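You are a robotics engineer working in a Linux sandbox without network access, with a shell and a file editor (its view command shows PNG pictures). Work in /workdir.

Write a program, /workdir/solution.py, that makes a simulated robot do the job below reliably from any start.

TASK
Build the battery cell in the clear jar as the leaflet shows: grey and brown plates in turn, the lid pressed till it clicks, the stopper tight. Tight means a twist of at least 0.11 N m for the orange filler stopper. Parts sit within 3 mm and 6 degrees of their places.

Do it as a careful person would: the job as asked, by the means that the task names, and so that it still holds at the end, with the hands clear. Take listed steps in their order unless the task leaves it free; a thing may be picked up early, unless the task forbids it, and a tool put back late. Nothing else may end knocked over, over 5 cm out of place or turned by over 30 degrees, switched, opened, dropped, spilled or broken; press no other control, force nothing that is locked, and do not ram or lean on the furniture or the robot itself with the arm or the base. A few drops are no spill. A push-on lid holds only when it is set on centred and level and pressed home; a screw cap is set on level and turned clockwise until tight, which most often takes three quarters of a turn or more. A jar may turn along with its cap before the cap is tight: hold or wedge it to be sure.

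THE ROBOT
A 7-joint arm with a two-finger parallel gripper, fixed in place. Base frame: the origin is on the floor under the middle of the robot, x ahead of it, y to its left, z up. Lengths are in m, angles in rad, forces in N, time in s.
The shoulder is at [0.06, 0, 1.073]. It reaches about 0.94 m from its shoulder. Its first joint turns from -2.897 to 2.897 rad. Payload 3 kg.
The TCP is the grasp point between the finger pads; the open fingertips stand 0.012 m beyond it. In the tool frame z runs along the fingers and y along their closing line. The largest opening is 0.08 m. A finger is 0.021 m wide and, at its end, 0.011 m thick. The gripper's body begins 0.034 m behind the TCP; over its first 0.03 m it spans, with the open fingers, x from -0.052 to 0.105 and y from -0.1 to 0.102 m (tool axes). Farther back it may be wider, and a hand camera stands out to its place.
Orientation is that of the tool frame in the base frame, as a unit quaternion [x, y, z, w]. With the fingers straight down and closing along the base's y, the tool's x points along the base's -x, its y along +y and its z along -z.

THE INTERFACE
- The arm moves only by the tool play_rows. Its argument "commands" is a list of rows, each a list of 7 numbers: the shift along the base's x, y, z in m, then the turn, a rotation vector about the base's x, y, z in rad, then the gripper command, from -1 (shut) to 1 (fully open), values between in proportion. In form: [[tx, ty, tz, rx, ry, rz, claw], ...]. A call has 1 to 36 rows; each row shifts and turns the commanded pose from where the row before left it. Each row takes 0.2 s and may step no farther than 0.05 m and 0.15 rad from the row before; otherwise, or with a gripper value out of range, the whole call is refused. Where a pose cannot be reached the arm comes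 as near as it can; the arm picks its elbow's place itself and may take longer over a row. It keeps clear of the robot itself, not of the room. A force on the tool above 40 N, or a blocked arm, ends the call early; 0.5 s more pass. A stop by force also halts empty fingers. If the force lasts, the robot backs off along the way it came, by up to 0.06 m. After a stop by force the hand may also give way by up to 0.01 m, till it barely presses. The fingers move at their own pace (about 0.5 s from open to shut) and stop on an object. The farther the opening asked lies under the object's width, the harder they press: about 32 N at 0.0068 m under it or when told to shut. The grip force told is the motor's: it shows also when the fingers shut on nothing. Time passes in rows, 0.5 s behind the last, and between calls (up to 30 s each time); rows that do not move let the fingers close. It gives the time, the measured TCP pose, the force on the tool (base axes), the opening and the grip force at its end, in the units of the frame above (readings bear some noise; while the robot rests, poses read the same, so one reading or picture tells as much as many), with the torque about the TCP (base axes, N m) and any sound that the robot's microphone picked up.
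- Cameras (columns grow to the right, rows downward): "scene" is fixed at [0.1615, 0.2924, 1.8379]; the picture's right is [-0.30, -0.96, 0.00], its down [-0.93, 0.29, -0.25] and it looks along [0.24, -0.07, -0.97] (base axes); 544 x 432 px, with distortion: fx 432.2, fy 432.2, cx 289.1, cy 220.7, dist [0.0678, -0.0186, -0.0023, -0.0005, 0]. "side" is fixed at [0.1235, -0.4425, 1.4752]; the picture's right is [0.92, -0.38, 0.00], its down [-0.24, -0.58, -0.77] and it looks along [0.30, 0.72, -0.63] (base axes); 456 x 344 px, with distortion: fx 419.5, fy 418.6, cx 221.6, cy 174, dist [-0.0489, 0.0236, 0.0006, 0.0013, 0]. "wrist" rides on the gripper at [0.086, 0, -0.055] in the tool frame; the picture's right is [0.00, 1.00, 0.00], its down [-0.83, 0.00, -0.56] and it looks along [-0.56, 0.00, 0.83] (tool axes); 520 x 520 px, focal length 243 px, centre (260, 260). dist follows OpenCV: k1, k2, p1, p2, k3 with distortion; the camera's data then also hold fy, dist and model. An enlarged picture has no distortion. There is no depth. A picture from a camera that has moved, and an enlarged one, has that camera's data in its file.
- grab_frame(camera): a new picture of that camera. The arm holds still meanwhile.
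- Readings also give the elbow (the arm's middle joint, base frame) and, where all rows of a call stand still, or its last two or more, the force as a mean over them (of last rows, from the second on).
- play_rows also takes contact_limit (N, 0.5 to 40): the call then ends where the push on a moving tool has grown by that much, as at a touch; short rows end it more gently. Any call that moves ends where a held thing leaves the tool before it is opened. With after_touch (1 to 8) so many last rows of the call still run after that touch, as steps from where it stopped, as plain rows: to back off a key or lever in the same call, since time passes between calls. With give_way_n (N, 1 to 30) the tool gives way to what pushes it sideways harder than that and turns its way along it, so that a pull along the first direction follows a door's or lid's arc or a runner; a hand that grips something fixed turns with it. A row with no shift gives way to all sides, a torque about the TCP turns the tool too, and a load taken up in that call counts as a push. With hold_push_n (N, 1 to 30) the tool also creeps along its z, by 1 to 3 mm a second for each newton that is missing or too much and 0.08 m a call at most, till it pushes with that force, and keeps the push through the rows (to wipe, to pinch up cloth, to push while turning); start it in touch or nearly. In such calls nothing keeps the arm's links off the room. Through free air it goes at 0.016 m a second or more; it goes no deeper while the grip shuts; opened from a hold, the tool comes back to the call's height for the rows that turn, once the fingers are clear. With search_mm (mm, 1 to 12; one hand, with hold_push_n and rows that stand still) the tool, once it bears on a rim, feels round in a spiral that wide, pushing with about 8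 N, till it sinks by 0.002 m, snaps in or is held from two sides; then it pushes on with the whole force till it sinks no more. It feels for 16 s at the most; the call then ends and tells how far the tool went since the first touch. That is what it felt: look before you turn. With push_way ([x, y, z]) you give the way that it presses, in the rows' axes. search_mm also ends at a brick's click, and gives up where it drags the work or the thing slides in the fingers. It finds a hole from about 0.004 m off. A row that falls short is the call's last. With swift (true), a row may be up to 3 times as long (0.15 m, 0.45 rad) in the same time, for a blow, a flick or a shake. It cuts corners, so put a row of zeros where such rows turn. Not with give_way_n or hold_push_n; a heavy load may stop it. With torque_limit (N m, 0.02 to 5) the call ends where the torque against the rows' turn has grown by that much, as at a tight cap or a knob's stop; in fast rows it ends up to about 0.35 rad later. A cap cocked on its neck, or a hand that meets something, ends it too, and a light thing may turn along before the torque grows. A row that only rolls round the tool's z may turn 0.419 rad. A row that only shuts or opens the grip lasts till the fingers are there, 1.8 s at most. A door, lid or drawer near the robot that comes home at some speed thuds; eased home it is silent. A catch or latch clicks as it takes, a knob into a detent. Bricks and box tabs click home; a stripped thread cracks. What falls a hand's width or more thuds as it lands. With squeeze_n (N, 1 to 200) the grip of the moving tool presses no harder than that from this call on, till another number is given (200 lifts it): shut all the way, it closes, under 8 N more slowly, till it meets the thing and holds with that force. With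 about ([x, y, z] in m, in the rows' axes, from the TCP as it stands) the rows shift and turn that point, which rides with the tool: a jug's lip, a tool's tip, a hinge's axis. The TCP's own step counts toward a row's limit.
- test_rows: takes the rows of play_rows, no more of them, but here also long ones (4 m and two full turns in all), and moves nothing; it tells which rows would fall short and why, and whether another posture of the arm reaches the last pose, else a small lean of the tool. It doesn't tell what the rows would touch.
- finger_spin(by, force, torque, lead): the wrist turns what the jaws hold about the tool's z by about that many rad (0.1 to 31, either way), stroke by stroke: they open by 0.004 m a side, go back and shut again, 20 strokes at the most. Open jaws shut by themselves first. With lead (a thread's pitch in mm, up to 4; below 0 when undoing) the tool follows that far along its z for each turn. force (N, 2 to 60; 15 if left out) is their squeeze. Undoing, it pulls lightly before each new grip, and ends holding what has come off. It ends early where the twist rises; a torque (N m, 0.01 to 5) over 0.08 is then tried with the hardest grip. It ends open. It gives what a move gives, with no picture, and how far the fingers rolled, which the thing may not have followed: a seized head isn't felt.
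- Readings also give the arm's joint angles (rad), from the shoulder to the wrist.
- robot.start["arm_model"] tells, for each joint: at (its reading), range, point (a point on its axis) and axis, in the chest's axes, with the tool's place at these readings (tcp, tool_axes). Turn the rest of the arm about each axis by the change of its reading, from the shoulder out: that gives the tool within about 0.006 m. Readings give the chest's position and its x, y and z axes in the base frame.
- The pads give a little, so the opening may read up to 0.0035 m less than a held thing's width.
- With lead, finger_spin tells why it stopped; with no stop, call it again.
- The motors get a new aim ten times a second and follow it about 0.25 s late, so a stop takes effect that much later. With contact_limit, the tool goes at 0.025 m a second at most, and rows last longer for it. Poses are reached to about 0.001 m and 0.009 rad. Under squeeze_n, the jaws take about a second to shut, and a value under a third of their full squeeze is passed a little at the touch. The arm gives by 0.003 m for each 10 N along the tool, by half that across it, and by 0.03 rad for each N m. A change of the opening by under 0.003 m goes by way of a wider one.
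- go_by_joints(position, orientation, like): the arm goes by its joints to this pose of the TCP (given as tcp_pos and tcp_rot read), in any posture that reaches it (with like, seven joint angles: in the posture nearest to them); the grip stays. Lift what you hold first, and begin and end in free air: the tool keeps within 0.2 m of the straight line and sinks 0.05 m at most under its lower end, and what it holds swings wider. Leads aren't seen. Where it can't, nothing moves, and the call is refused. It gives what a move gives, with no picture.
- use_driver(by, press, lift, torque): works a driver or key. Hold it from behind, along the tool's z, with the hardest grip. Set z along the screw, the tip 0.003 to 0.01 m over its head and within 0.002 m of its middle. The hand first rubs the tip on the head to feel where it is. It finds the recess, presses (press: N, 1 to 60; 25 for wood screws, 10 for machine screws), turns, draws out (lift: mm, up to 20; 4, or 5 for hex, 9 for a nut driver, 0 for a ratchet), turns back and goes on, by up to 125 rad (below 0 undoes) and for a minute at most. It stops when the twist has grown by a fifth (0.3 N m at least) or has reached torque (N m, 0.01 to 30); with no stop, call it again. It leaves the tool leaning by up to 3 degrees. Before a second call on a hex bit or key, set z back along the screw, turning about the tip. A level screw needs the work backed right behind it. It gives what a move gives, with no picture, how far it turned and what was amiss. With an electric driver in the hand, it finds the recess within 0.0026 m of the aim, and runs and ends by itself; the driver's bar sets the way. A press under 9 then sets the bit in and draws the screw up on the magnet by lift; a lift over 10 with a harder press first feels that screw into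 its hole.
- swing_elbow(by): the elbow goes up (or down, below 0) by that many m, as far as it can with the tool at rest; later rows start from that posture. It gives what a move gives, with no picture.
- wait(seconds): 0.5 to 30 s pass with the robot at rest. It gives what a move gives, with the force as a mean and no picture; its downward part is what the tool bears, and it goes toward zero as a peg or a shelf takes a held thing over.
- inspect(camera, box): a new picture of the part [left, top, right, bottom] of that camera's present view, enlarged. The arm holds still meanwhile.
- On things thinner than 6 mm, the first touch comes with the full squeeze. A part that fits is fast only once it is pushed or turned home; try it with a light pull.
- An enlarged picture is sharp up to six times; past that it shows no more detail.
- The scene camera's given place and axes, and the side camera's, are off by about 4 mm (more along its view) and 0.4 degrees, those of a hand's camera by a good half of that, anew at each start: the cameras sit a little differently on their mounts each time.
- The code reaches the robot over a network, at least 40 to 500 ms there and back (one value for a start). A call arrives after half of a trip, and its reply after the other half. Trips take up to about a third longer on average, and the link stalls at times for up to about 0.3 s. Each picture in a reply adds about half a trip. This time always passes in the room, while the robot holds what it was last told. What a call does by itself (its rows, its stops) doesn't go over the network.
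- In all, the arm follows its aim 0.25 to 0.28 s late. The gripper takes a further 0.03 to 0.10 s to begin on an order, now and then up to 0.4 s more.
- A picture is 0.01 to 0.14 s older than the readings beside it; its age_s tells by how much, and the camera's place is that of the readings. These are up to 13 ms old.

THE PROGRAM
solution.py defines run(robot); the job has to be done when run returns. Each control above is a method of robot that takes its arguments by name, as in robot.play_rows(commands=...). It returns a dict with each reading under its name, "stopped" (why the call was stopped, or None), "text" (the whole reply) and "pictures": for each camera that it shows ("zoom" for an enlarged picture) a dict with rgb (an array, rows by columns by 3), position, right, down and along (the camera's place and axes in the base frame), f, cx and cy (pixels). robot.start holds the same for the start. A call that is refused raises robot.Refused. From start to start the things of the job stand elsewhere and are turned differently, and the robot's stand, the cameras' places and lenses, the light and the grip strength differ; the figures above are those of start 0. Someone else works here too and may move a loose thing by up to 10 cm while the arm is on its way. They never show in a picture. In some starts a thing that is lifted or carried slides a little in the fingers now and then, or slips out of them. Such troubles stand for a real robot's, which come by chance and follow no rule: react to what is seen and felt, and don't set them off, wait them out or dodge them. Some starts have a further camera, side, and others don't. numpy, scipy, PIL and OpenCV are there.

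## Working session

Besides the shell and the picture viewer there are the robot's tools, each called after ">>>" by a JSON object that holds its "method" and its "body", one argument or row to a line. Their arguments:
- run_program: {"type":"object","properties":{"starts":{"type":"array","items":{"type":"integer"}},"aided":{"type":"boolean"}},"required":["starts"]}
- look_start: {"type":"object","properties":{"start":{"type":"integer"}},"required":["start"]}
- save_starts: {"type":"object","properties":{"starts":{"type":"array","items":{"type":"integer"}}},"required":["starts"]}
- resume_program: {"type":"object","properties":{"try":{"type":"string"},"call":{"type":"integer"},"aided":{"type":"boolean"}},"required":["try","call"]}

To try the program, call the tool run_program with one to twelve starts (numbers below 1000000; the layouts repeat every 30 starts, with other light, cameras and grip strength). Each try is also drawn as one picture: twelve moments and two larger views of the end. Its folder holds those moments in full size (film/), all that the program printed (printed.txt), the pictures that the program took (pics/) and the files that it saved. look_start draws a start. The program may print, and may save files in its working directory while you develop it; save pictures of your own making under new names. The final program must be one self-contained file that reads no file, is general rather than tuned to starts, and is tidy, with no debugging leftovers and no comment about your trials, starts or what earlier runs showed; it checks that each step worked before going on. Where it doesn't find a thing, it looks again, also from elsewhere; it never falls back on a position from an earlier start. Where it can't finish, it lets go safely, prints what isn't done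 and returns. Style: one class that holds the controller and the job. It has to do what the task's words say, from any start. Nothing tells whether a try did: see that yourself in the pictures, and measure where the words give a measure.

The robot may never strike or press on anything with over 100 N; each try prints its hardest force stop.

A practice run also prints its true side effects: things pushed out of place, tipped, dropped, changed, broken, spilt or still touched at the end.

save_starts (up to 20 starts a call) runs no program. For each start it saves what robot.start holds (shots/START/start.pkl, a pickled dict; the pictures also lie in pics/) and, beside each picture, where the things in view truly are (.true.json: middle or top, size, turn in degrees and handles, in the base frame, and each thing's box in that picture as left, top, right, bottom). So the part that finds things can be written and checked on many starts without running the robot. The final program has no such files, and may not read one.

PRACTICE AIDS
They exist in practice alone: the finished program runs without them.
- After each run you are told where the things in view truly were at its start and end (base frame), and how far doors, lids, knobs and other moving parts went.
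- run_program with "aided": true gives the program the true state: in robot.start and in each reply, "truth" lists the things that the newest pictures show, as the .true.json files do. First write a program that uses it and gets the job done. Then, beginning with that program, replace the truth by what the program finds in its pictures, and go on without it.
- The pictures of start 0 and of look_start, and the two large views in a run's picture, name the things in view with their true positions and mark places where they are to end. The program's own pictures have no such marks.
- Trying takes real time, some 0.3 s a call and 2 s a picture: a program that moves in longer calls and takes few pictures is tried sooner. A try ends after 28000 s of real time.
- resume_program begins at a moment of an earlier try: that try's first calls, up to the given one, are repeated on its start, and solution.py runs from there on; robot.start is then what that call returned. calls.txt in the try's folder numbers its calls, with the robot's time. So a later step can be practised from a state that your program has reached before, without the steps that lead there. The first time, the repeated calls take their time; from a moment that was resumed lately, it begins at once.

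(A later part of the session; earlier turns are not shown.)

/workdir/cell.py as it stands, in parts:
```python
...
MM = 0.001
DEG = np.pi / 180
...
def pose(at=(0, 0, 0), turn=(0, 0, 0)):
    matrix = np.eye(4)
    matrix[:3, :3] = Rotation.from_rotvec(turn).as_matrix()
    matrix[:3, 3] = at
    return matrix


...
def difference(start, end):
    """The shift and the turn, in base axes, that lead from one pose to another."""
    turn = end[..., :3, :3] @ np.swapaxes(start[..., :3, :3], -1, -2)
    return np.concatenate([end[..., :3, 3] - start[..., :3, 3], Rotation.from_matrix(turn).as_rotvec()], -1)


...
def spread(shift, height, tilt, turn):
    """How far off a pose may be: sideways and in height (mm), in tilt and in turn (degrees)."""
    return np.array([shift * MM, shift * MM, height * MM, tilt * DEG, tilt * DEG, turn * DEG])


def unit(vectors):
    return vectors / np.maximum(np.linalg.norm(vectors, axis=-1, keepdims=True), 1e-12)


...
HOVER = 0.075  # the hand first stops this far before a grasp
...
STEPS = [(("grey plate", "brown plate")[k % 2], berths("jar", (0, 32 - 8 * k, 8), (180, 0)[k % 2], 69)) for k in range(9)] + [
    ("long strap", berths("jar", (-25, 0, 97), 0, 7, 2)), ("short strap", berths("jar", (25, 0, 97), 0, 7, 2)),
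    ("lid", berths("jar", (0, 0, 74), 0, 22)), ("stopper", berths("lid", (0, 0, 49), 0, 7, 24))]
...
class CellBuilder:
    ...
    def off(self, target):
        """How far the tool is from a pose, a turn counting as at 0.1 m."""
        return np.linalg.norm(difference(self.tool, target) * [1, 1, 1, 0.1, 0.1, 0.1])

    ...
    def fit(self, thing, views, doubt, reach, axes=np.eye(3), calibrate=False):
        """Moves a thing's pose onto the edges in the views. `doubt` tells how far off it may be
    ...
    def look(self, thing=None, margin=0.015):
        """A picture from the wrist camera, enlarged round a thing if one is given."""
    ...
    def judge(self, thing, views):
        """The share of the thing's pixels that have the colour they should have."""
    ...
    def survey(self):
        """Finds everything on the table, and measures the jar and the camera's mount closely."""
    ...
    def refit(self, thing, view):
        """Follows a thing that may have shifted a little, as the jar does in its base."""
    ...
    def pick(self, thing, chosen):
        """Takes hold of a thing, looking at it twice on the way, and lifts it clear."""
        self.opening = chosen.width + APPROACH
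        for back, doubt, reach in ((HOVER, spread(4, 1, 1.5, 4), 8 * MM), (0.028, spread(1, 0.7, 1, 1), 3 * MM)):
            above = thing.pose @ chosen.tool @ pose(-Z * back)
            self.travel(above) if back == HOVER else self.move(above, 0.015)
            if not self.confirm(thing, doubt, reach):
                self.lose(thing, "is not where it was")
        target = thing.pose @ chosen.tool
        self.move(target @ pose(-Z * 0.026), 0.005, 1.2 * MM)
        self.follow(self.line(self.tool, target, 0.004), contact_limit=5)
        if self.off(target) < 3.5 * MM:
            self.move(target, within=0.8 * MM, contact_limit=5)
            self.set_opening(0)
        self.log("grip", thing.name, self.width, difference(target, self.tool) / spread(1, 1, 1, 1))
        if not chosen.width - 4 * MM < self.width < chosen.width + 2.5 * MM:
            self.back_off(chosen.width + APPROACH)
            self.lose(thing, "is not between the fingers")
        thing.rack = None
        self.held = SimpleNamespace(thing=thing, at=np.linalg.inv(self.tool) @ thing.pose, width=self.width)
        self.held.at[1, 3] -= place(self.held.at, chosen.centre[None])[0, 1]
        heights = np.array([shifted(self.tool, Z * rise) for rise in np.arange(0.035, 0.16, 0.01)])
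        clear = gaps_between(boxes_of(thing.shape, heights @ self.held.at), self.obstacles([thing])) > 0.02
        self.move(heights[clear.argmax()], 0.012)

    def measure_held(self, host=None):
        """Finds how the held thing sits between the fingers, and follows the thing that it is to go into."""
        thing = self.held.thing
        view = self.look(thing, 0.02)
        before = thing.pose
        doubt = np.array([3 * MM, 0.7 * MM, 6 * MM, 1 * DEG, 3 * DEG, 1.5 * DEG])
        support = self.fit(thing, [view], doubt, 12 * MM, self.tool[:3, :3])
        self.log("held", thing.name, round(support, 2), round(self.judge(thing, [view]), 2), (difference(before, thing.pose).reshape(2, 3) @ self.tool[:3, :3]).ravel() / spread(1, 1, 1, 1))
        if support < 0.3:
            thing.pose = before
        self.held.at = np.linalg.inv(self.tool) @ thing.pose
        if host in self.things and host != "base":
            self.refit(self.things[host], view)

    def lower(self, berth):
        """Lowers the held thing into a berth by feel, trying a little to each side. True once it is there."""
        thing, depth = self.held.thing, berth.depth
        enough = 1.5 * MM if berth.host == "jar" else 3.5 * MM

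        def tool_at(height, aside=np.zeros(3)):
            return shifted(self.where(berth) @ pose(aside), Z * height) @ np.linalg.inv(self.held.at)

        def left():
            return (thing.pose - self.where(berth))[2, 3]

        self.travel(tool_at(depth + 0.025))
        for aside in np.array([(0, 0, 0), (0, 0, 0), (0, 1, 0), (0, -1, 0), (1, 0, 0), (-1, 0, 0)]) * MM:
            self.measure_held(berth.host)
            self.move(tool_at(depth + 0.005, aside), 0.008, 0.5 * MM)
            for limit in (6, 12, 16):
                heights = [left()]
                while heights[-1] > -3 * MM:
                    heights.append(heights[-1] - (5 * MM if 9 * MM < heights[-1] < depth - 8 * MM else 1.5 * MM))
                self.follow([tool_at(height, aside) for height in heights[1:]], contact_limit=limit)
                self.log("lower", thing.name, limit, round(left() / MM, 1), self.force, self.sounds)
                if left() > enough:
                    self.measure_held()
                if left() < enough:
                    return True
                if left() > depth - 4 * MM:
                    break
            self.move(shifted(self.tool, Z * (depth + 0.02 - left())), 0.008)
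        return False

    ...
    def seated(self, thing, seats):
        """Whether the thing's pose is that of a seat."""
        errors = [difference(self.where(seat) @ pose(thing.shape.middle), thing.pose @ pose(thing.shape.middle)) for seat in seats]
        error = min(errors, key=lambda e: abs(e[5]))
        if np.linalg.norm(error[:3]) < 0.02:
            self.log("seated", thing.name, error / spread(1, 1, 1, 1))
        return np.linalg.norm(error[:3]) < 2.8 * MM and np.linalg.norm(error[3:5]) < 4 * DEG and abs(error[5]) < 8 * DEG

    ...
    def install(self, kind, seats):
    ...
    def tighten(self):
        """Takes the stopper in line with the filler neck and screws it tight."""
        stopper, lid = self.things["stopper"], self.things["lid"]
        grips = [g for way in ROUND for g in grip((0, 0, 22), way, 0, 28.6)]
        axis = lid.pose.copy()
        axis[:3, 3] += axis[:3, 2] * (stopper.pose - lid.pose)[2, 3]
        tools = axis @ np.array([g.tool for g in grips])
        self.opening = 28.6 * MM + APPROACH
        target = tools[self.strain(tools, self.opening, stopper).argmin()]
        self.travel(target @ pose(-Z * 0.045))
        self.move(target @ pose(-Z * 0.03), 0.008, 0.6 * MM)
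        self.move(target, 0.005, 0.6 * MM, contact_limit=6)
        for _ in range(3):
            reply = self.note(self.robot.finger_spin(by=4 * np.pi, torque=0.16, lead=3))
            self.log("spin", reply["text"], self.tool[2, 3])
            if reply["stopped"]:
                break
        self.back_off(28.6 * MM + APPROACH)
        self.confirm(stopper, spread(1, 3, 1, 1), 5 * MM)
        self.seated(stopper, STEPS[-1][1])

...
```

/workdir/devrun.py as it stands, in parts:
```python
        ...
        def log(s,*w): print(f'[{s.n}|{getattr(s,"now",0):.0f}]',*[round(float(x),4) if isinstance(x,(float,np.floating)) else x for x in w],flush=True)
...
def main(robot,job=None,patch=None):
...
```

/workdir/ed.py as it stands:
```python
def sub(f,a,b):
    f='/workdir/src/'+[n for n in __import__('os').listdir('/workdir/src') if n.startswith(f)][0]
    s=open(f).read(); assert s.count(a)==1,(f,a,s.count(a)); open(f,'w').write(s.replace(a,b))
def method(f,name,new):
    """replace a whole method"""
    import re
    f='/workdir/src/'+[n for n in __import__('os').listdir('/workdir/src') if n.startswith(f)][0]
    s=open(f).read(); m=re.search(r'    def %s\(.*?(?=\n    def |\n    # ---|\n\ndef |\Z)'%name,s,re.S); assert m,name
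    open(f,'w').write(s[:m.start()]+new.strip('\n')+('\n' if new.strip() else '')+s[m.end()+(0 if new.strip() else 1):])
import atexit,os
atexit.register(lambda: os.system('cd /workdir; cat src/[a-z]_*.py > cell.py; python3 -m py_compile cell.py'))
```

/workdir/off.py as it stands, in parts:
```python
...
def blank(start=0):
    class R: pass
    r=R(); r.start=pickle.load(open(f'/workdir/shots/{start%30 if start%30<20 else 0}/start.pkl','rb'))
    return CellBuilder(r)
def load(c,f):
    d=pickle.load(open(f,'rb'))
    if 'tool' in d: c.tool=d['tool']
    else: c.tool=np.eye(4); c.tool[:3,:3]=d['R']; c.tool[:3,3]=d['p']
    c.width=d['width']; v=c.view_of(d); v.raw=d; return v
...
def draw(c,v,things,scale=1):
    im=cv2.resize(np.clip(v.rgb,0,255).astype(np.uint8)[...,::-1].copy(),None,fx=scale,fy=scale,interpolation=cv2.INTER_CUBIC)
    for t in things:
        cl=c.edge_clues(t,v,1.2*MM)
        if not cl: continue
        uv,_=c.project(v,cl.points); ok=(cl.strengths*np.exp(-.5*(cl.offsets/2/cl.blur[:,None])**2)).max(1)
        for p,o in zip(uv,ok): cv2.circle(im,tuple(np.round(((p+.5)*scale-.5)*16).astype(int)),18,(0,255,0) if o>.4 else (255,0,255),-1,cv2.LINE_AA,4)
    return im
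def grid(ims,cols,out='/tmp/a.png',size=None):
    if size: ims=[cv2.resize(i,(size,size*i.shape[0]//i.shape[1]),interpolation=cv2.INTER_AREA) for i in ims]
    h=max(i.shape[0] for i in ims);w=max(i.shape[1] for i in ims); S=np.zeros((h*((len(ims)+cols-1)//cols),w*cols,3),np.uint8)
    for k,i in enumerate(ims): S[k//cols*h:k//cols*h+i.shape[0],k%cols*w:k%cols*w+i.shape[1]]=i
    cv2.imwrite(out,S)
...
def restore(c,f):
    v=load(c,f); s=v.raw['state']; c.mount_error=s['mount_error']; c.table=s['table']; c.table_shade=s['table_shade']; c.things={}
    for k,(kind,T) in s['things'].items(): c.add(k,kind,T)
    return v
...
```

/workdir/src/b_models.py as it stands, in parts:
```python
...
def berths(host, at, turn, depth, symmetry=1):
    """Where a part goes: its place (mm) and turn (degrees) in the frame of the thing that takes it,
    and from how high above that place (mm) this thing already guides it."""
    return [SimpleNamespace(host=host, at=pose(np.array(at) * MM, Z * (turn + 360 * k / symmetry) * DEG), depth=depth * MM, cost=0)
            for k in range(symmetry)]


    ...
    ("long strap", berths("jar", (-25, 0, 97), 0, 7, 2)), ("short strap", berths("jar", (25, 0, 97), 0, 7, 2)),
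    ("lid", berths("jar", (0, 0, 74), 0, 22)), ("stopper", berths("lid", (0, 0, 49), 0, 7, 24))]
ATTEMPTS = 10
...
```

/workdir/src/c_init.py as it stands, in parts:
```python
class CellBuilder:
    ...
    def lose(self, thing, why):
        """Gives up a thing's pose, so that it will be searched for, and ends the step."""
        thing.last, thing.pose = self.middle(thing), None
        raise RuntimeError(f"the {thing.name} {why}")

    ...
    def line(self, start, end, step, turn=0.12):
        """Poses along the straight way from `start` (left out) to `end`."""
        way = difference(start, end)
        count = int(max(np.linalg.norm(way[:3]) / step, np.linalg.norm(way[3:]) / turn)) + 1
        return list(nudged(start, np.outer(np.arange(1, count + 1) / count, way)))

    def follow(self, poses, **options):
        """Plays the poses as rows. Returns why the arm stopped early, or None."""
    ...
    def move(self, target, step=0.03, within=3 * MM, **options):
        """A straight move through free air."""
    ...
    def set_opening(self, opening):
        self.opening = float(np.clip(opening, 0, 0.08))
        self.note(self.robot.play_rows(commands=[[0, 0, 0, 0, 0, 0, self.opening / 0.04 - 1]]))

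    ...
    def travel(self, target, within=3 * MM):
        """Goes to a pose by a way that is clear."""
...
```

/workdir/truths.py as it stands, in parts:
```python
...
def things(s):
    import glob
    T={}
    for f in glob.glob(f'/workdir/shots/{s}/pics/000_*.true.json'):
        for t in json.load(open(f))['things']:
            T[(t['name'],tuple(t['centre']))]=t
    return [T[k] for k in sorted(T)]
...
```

```bash
cd /workdir; sed -n '97,200p' runs/015_start4/log.txt | cut -c1-170; grep -c . runs/015_start4/log.txt; grep HEARD runs/015_start4/log.txt
```

```text
[56|433] grip grey plate 1 0.0137 [-0.   0.6 -1.2 -0.2 -0.2 -0. ]
[56|435] STOPPED stopped in row 5: the held thing left the tool; the commanded pose is now the measured one
Trying again, as the grey plate 1 slipped out of the fingers.
[59|446] find grey plate 1 True [(1.0, 0.64, 0.61), (0.8, 0.51, 0.42), (-0.89, -0.59, 0.05), (-0.87, -0.51, 0.06), (1.0, 0.64, 0.61), (1.0, 0.64, 0.61), (0.85, 0.51, 0.43
[59|446] find grey plate 1 False [(1.0, 0.09, 0.41)]
[59|446] find grey plate 1 False [(-0.63, -0.1, 0.28), (1.0, 0.48, 0.13), (-0.24, -0.06, 0.15)]
[62|480] find grey plate 1 True [(1.0, 0.77, 0.83), (1.0, 0.77, 0.83), (0.8, 0.51, 0.32), (0.76, 0.62, 0.54), (0.6, 0.62, 0.33)]
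[62|480] find grey plate 1 False [(1.0, 0.05, 0.16), (0.8, 0.04, 0.23), (-0.63, -0.04, 0.1), (-1.92, -0.26, 0.08)]
[62|480] find grey plate 1 False [(0.72, 0.04, 0.22), (1.0, 0.04, 0.1), (-1.96, -0.13, 0.08)]
[62|480] plan grey plate 1 1.99 (0.014, array([ 0.,  0., -1.]), 'jar')
[63|500] confirm grey plate 1 0.86 0.98 [ 0.2 -0.1 -0.5 -0.1  0.2  0.1]
[64|504] confirm grey plate 1 0.83 0.99 [-0.  -0.   0.4  0.1  0.2 -0.2]
[64|515] grip grey plate 1 0.0135 [-0.6 -0.4 -0.7  0.3  0.4  0.2]
[65|516] held grey plate 1 0.81 0.96 [-0.1  0.4 -0.3 -0.2 -0.2  0. ]
[65|516] plan grey plate 1 2.0 (0.0135, array([ 0.,  0., -1.]), 'jar')
[66|523] held grey plate 1 0.79 0.97 [ 0.1  0.2 -0.5  0.1  0.1  0. ]
[66|534] lower grey plate 1 6 -0.5 [ 1.7 -0.8  1.1] 
[67|537] confirm grey plate 1 0.79 0.97 [-0.5  0.2  0.5  0.   0.7  0.1]
[67|537] seated grey plate 1 [-0.3  0.7 -0.1 -0.2  0.6  0. ]
[67|537] plan long strap 1.55 (0.022, array([ 0. ,  0.2, -1. ]), 'jar')
[68|543] confirm long strap 0.63 0.78 [1.5 2.6 0.6 0.2 0.9 0.1]
[69|546] confirm long strap 0.62 0.72 [ 0.   0.4  0.   0.1 -0.   0.1]
[69|555] grip long strap 0.0228 [ 0.3 -0.4 -0.7  0.3  0.  -0. ]
[70|557] held long strap 0.46 0.73 [-0.6  0.3  0.2  0.2 -0.4  0.1]
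[70|557] plan long strap 0.98 (0.0228, array([-0. ,  0.2, -1. ]), 'jar')
[71|563] held long strap 0.49 0.77 [ 1.2  0.3  3.9 -0.7  0.2 -0. ]
[71|570] lower long strap 6 5.6 [-0.1  0.2 -1.5] 
[72|570] held long strap 0.5 0.79 [-0.4  0.4 -0.2 -0.1  0.   0.2]
[73|573] held long strap 0.53 0.78 [ 0.2  0.4 -0.2 -0.  -0.1 -0.1]
[73|578] lower long strap 6 0.5 [-1.2  0.7 -2. ] 
[74|581] confirm long strap 0.68 0.9 [-0.3  0.1  0.3 -0.1  0.5 -0.2]
[74|581] seated long strap [ 0.2  0.3  0.9 -0.2  0.3 -0.2]
[74|581] plan short strap 2.71 (0.022, array([ 0. ,  0.2, -1. ]), 'jar')
[75|590] confirm short strap 0.73 0.93 [ 1.3  0.6 -0.2 -0.1 -0.2 -0.4]
[76|592] confirm short strap 0.69 0.87 [ 0.3 -0.6  0.3 -0.4 -0.   0. ]
[76|602] grip short strap 0.0231 [-0.2 -0.7 -0.3  0.  -0.1  0. ]
[77|603] held short strap 0.65 0.74 [-1.4  0.1  0.5 -0.  -0.2  0.1]
[77|603] plan short strap 2.62 (0.0231, array([-0. ,  0.2, -1. ]), 'jar')
[78|611] held short strap 0.64 0.72 [ 0.7  0.3 -0.1  0.   0.2  0.1]
[78|619] lower short strap 6 3.5 [-0.6  0.5  0.1] 
[79|619] held short strap 0.64 0.71 [-0.3  0.2  2.9  0.2  1.3  0.1]
[80|623] confirm short strap 0.75 0.94 [ 0.   0.2 -0.1  0.1 -0.5  0.3]
[80|623] seated short strap [ 0.6 -0.3  0.5 -0.2  0.6  0.1]
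[80|623] plan lid 0.77 (0.023600000000000003, array([ 0.2, -0. , -1. ]), 'jar')
[81|631] confirm lid 0.86 0.89 [ 0.8  1.2  0.4 -0.   0.3 -0. ]
[82|634] confirm lid 0.87 0.92 [ 0.3  0.1 -0.  -0.1 -0.2  0. ]
[82|643] grip lid 0.0225 [ 0.6  0.2 -0.3  0.2 -0.2 -0.4]
[83|645] held lid 0.88 0.92 [-0.3  0.7 -0.2 -0.3 -0.  -0. ]
[83|645] plan lid 0.92 (0.0225, array([ 0.2,  0. , -1. ]), 'jar')
[84|650] held lid 0.82 0.87 [-0.8 -0.2 -0.3 -0.2 -0.1  0.1]
[84|658] lower lid 6 19.7 [-0.9  0.9 -0.1] 
[85|658] held lid 0.83 0.87 [-0.2  0.  -0.2 -0.1  0.2  0.1]
[86|660] held lid 0.82 0.87 [-0.4 -0.1 -0.2 -0.2  0.1  0.1]
[86|668] lower lid 6 19.9 [-0.1 -0.9  1.2] 
[87|668] held lid 0.84 0.89 [-0.4  0.1 -0.4 -0.1  0.1 -0. ]
[88|670] held lid 0.83 0.87 [-0.5  0.3 -0.1 -0.1  0.1 -0. ]
[88|679] lower lid 6 5.2 [-0.8 -0.1  1. ] 
[89|679] held lid 0.8 0.88 [-0.5  0.1  0.  -0.   0.1 -0. ]
[89|682] lower lid 12 1.1 [-0.5 -0.6  1.1] 
[89|685] HEARD snap
[89|685] press 15 0.8808 [-4.  -2.3  3.5] snap
[90|688] confirm lid 0.76 0.84 [-0.2  0.4  0.2 -0.2  0.1 -0. ]
[90|688] seated lid [ 0.5 -0.3  0.2 -0.1  0.2 -0. ]
[93|704] find stopper True [(0.97, 0.92, 0.77), (0.98, 0.93, 0.6), (0.98, 0.93, 0.6), (1.0, 0.94, 0.6), (0.99, 0.94, 0.6), (0.99, 0.93, 0.6), (0.98, 0.93, 0.77), (0.97, 0
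[93|704] find stopper False [(1.0, 0.94, 0.77), (0.99, 0.93, 0.76), (1.0, 0.94, 0.77), (0.99, 0.93, 0.77)]
[93|704] find stopper False [(0.95, 0.87, 0.27), (1.0, 0.91, 0.23)]
[93|704] find stopper False [(0.99, 0.93, 0.59), (0.99, 0.93, 0.59), (1.0, 0.94, 0.6)]
[93|704] plan stopper 3.36 (0.0286, array([ 0.2,  0. , -1. ]), 'lid')
[94|735] confirm stopper 0.66 0.89 [-0.4 -1.   1.1 -0.4  0.3 -0.5]
[95|737] confirm stopper 0.6 0.89 [ 0.3  0.7  0.1  1.1 -0.4  0.2]
[95|747] grip stopper 0.027 [-0.3  0.1 -0.4  0.1 -0.1 -0.1]
[96|749] held stopper 0.59 0.86 [ 1.2  0.1 -0.8  0.4  0.7 -0.3]
[96|749] plan stopper 1.3 (0.027, array([ 0.2,  0.1, -1. ]), 'lid')
[97|753] held stopper 0.51 0.88 [-3.6 -0.1  3.3  0.3  1.5  0.1]
[97|760] lower stopper 6 3.1 [-1.7  1.9  0.5] 
[98|763] confirm stopper 0.77 0.96 [-0.1 -1.8  1.2  0.5 -0.   0.1]
[98|763] seated stopper [ 0.5 -1.2  4.3  0.5 -0.2  0.2]
[101|778] find stopper True [(1.0, 0.97, 0.83), (0.07, 0.44, 0.0), (0.07, 0.51, 0.0), (0.07, 0.5, 0.0), (0.07, 0.37, 0.0), (0.07, 0.51, 0.0), (0.07, 0.33, 0.0), (0.06, 0.
[101|778] find stopper False []
[101|778] find stopper False []
[101|778] find stopper False []
[101|778] plan stopper 1.45 (0.0286, array([ 0.,  0., -1.]), 'lid')
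[102|796] confirm stopper 0.82 0.95 [-0.1 -0.9  0.8 -0.4 -0.6  1.1]
[103|799] confirm stopper 0.79 0.93 [ 0.   0.3  0.2  0.4  0.  -0. ]
[103|810] grip stopper 0.0277 [ 0.1  0.2  0.2 -0.2  0.2 -0. ]
[103|812] HEARD pop
[104|812] held stopper 0.49 0.84 [-0.2  0.3  0.   0.  -1.4  0.1]
[104|812] plan stopper 0.93 (0.0277, array([-0., -0., -1.]), 'lid')
[105|814] held stopper 0.46 0.83 [-0.9  0.1 -0.1 -0.1 -0.   0.1]
[105|822] lower stopper 6 5.6 [-0.7 -0.4  1.6] 
[106|822] held stopper 0.51 0.83 [-0.5 -0.1 -0.3 -0.   0.1  0.1]
[107|824] held stopper 0.47 0.83 [-0.6 -0.1 -0.3 -0.2 -0.  -0.1]
[107|831] lower stopper 6 5.9 [-1.  -1.5  1.4] 
[108|831] held stopper 0.51 0.84 [-0.5 -0.1  0.  -0.  -0.   0.1]
[109|833] held stopper 0.48 0.82 [-0.6 -0.3 -0.2 -0.1  0.1 -0.1]
[109|840] lower stopper 6 6.0 [ 0.8 -1.4  0. ] 
[110|840] held stopper 0.51 0.82 [-0.5 -0.3 -0.4 -0.   0.2 -0.1]
[111|843] held stopper 0.47 0.83 [-0.3 -0.1 -0.4  0.   0.1 -0.2]
[111|850] lower stopper 6 5.9 [-0.8 -1.2  1.7] 
[112|850] held stopper 0.51 0.84 [-0.6 -0.1 -0.2  0.  -0.2 -0.2]
[113|853] held stopper 0.48 0.83 [-0.3 -0.  -0.2 -0.1  0.1 -0.1]
[113|860] lower stopper 6 5.5 [-0.1 -1.2  0.9] 
[114|860] held stopper 0.5 0.83 [-0.7 -0.2 -0.7 -0.1  0.   0.1]
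[115|862] held stopper 0.48 0.83 [-0.6 -0.3  0.1 -0.3  0.1  0. ]
382
[89|685] HEARD snap
[103|812] HEARD pop
```

```bash
cd /workdir
cat >> off.py <<'E'
def show(run,ns,name=None,cols=3,size=520,after=1,fit=None):
    """views ns with overlay of thing (state taken from the next view's file if it isn't held)"""
    c=blank(int(re.findall(r'start(\d+)',run)[0])); ims=[]
    for n in ns:
        v=restore(c,f'runs/{run}/v{n}.pkl'); held=v.raw['state']['held']
        nm=name or held
        if nm and nm!=held and os.path.exists(f'runs/{run}/v{n+after}.pkl'):
            T=pickle.load(open(f'runs/{run}/v{n+after}.pkl','rb'))['state']['things'][nm][1]
            if T is not None and pickle.load(open(f'runs/{run}/v{n+after}.pkl','rb'))['state']['held']!=nm: c.things[nm].pose=T
        th=[c.things[nm]] if nm and c.things[nm].pose is not None else []
        if fit and th: print(n,c.fit(th[0],[v],*fit))
        im=draw(c,v,th,size/v.rgb.shape[0]); cv2.putText(im,str(n),(5,22),0,.7,(0,255,255),2); ims.append(im)
    grid(ims,cols)
E
cat > /tmp/t.py <<'E'
from off import *
show('015_start4',[91,92,94,95,96,97,98,99,100],'stopper',fit=(spread(1,1,1,1),3*MM))
E
python3 - < /tmp/t.py
```

```text
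91 0.8205034116002057
92 0.793468927547377
94 0.6621766147300695
95 0.6008435844586981
96 0.5832415003964617
97 0.4839356359777466
98 0.7319574057746494
99 0.873493458078305
100 0.8766828945186977
```

View /tmp/a.png

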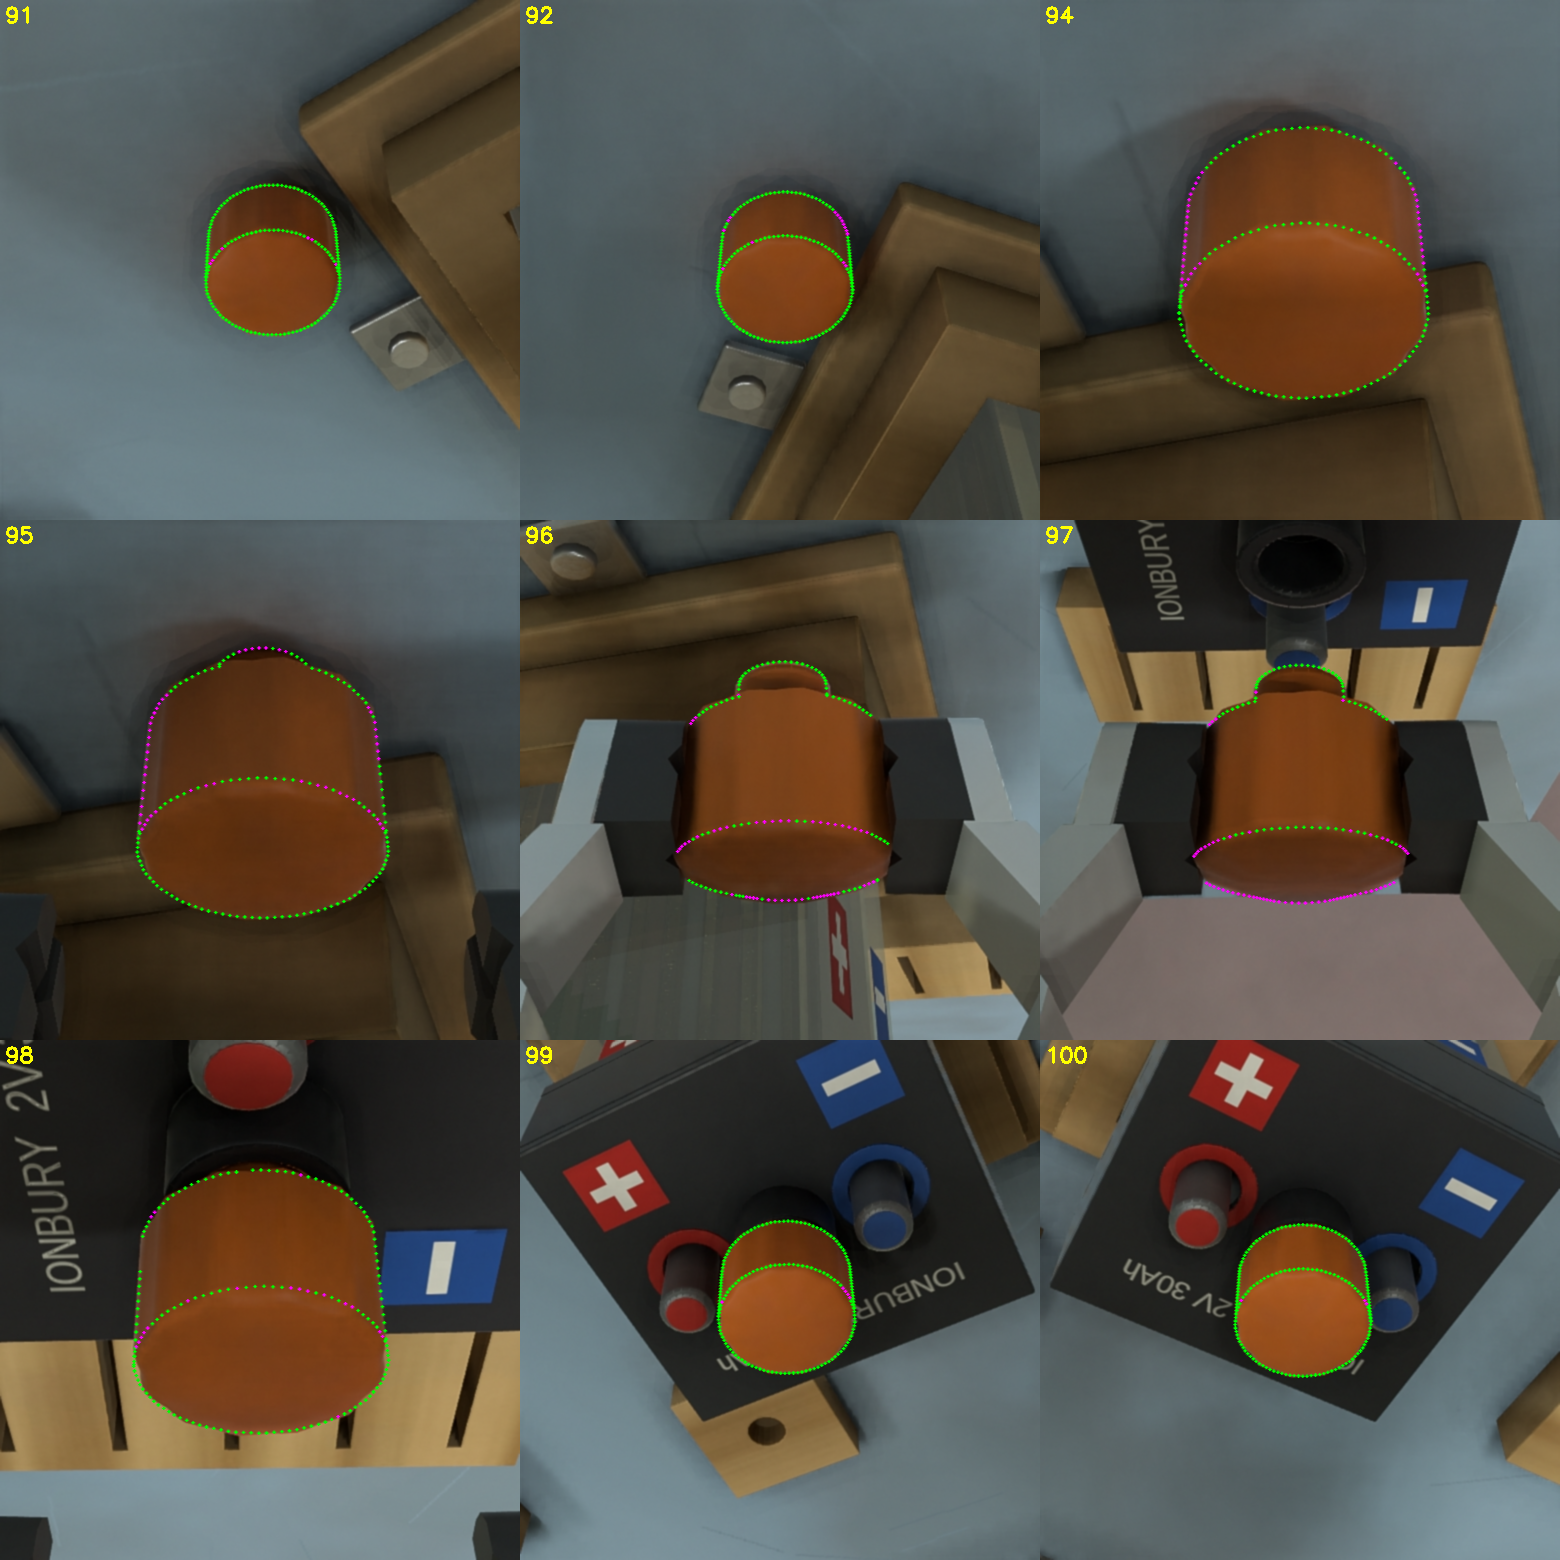

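```bash
cd /workdir; cat > /tmp/t.py <<'E'
from off import *
c=blank(4); ims=[]
for n,nm in ((68,'long strap'),(69,'long strap'),(70,'long strap'),(71,'long strap'),(72,'long strap'),(74,'long strap'),(77,'short strap'),(79,'short strap'),(85,'lid')):
    v=restore(c,f'runs/015_start4/v{n}.pkl'); th=c.things[nm]; c.fit(th,[v],spread(1.5,3,1,1),8*MM)
    im=draw(c,v,[th],520/v.rgb.shape[0]); cv2.putText(im,str(n),(5,22),0,.7,(0,255,255),2); ims.append(im)
grid(ims,3)
E
python3 - < /tmp/t.py
```

```text
(no output)
```

View /tmp/a.png

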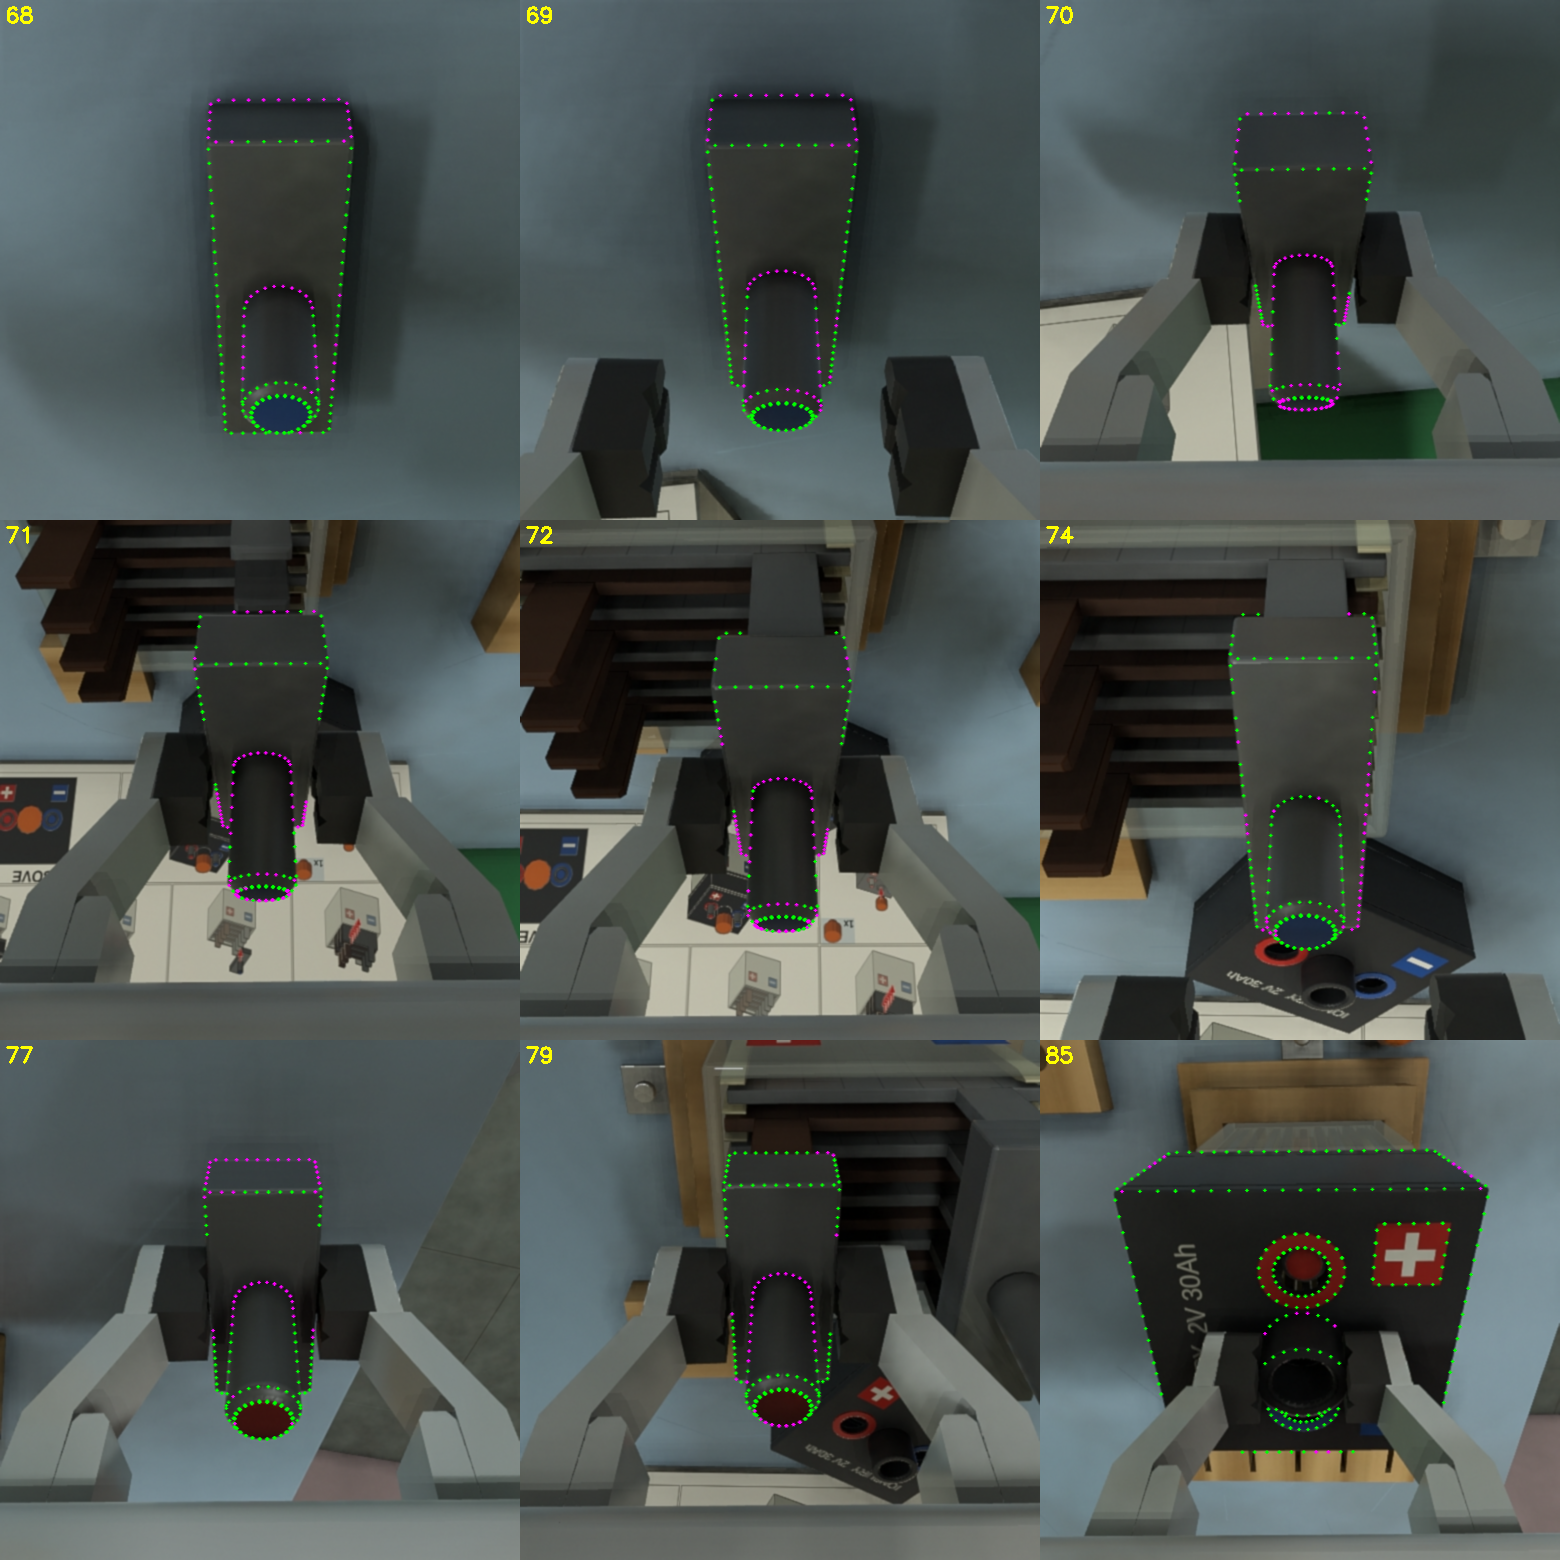

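```bash
cd /workdir; python3 - <<'E'
from ed import *
sub('b','berths("lid", (0, 0, 49), 0, 7, 24)','berths("lid", (0, 0, 53.5), 0, 4, 24)')
method('f','measure_held','''
    def measure_held(self, host=None):
        """Finds how the held thing sits between the fingers, and follows the thing that it is to go into."""
        thing = self.held.thing
        view = self.look(thing, 0.02)
        closing = self.tool[:3, 1]
        sideways = unit(np.cross(closing, -Z))
        axes = np.column_stack([sideways, closing, np.cross(sideways, closing)])
        before, found = self.tool @ self.held.at, []
        for slide, reach, favour in ((0, 2.5 * MM, 0.05), (1, 12 * MM, 0)):
            thing.pose = before
            doubt = spread(0.3, 0.4, 0.5, 0.5) + slide * np.array([1.5 * MM, 0.3 * MM, 6 * MM, 0.5 * DEG, 3 * DEG, DEG])
            found.append((self.fit(thing, [view], doubt, reach, axes) + favour, thing.pose))
        support, thing.pose = max(found, key=lambda entry: entry[0])
        self.log("held", thing.name, [round(f[0], 2) for f in found], round(self.judge(thing, [view]), 2), (difference(before, thing.pose).reshape(2, 3) @ axes).ravel() / spread(1, 1, 1, 1))
        if support < 0.3:
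            thing.pose = before
        self.held.at = np.linalg.inv(self.tool) @ thing.pose
        if host in self.things and host != "base":
            self.refit(self.things[host], view)
''')
method('e','confirm','''
    def confirm(self, thing, doubt, reach, earlier=()):
        """Takes a picture of a thing where it should be and refines its pose, also by `earlier` views.
        Returns the view, or None if the thing isn't there."""
        before, view = thing.pose, self.look(thing)
        support = self.fit(thing, [view], doubt, reach)
        share = self.judge(thing, [view])
        self.log("confirm", thing.name, round(support, 2), round(share, 2), difference(before, thing.pose) / spread(1, 1, 1, 1))
        if support < 0.35 or share < 0.5:
            thing.pose = before
            return None
        if earlier:
            self.fit(thing, [view, *earlier], doubt, 2 * MM)
        self.refit(self.things["jar"], view)
        return view
''')
sub('f','''        for back, doubt, reach in ((HOVER, spread(4, 1, 1.5, 4), 8 * MM), (0.028, spread(1, 0.7, 1, 1), 3 * MM)):
            above = thing.pose @ chosen.tool @ pose(-Z * back)
            self.travel(above) if back == HOVER else self.move(above, 0.015)
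            if not self.confirm(thing, doubt, reach):
                self.lose(thing, "is not where it was")
        target = thing.pose @ chosen.tool
        self.move(target @ pose(-Z * 0.026), 0.005, 1.2 * MM)
        self.follow(self.line(self.tool, target, 0.004), contact_limit=5)
        if self.off(target) < 3.5 * MM:
            self.move(target, within=0.8 * MM, contact_limit=5)
            self.set_opening(0)
''','''        self.travel(thing.pose @ chosen.tool @ pose(-Z * HOVER))
        view = self.confirm(thing, spread(4, 0.5, 1, 4), 8 * MM)
        if view:
            self.move(thing.pose @ chosen.tool @ pose(-Z * 0.028), 0.015)
        if not view or not self.confirm(thing, spread(1, 0.5, 1, 1), 3 * MM, [view]):
            self.lose(thing, "is not where it was")
        target = thing.pose @ chosen.tool
        self.follow([target @ pose(-Z * back) for back in np.linspace(0.026, 0, 8)], contact_limit=5)
        if 1.3 * MM < self.off(target) < 3.5 * MM:
            self.follow([target], contact_limit=5)
        if self.off(target) < 3.5 * MM:
            self.set_opening(0)
''')
sub('f','''            self.move(tool_at(depth + 0.005, aside), 0.008, 0.5 * MM)
''','''            self.move(tool_at(depth + 0.005, aside), 0.008)
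''')
sub('f','''        return np.linalg.norm(error[:3]) < 2.8 * MM and np.linalg.norm(error[3:5]) < 4 * DEG and abs(error[5]) < 8 * DEG''',
'''        if thing.kind == "stopper":
            return np.linalg.norm(error[:2]) < 4 * MM and error[2] < 4 * MM and np.linalg.norm(error[3:5]) < 10 * DEG
        return np.linalg.norm(error[:3]) < 2.8 * MM and np.linalg.norm(error[3:5]) < 4 * DEG and abs(error[5]) < 5.5 * DEG''')
sub('f','''            self.log("spin", reply["text"], self.tool[2, 3])''','''            self.log("spin", {k: v for k, v in reply.items() if k not in ("text", "pictures", "joint angles", "elbow", "chest position", "chest axes")})''')
E
cat > solution.py <<'E'
import sys; sys.path.insert(0,'/workdir')
import devrun
def job(c,m):
    c.survey()
    for kind,seats in m.STEPS[-2:]: c.install(kind,seats)
    c.tighten()
def run(robot): devrun.main(robot,job)
E
```

```text
(no output)
```

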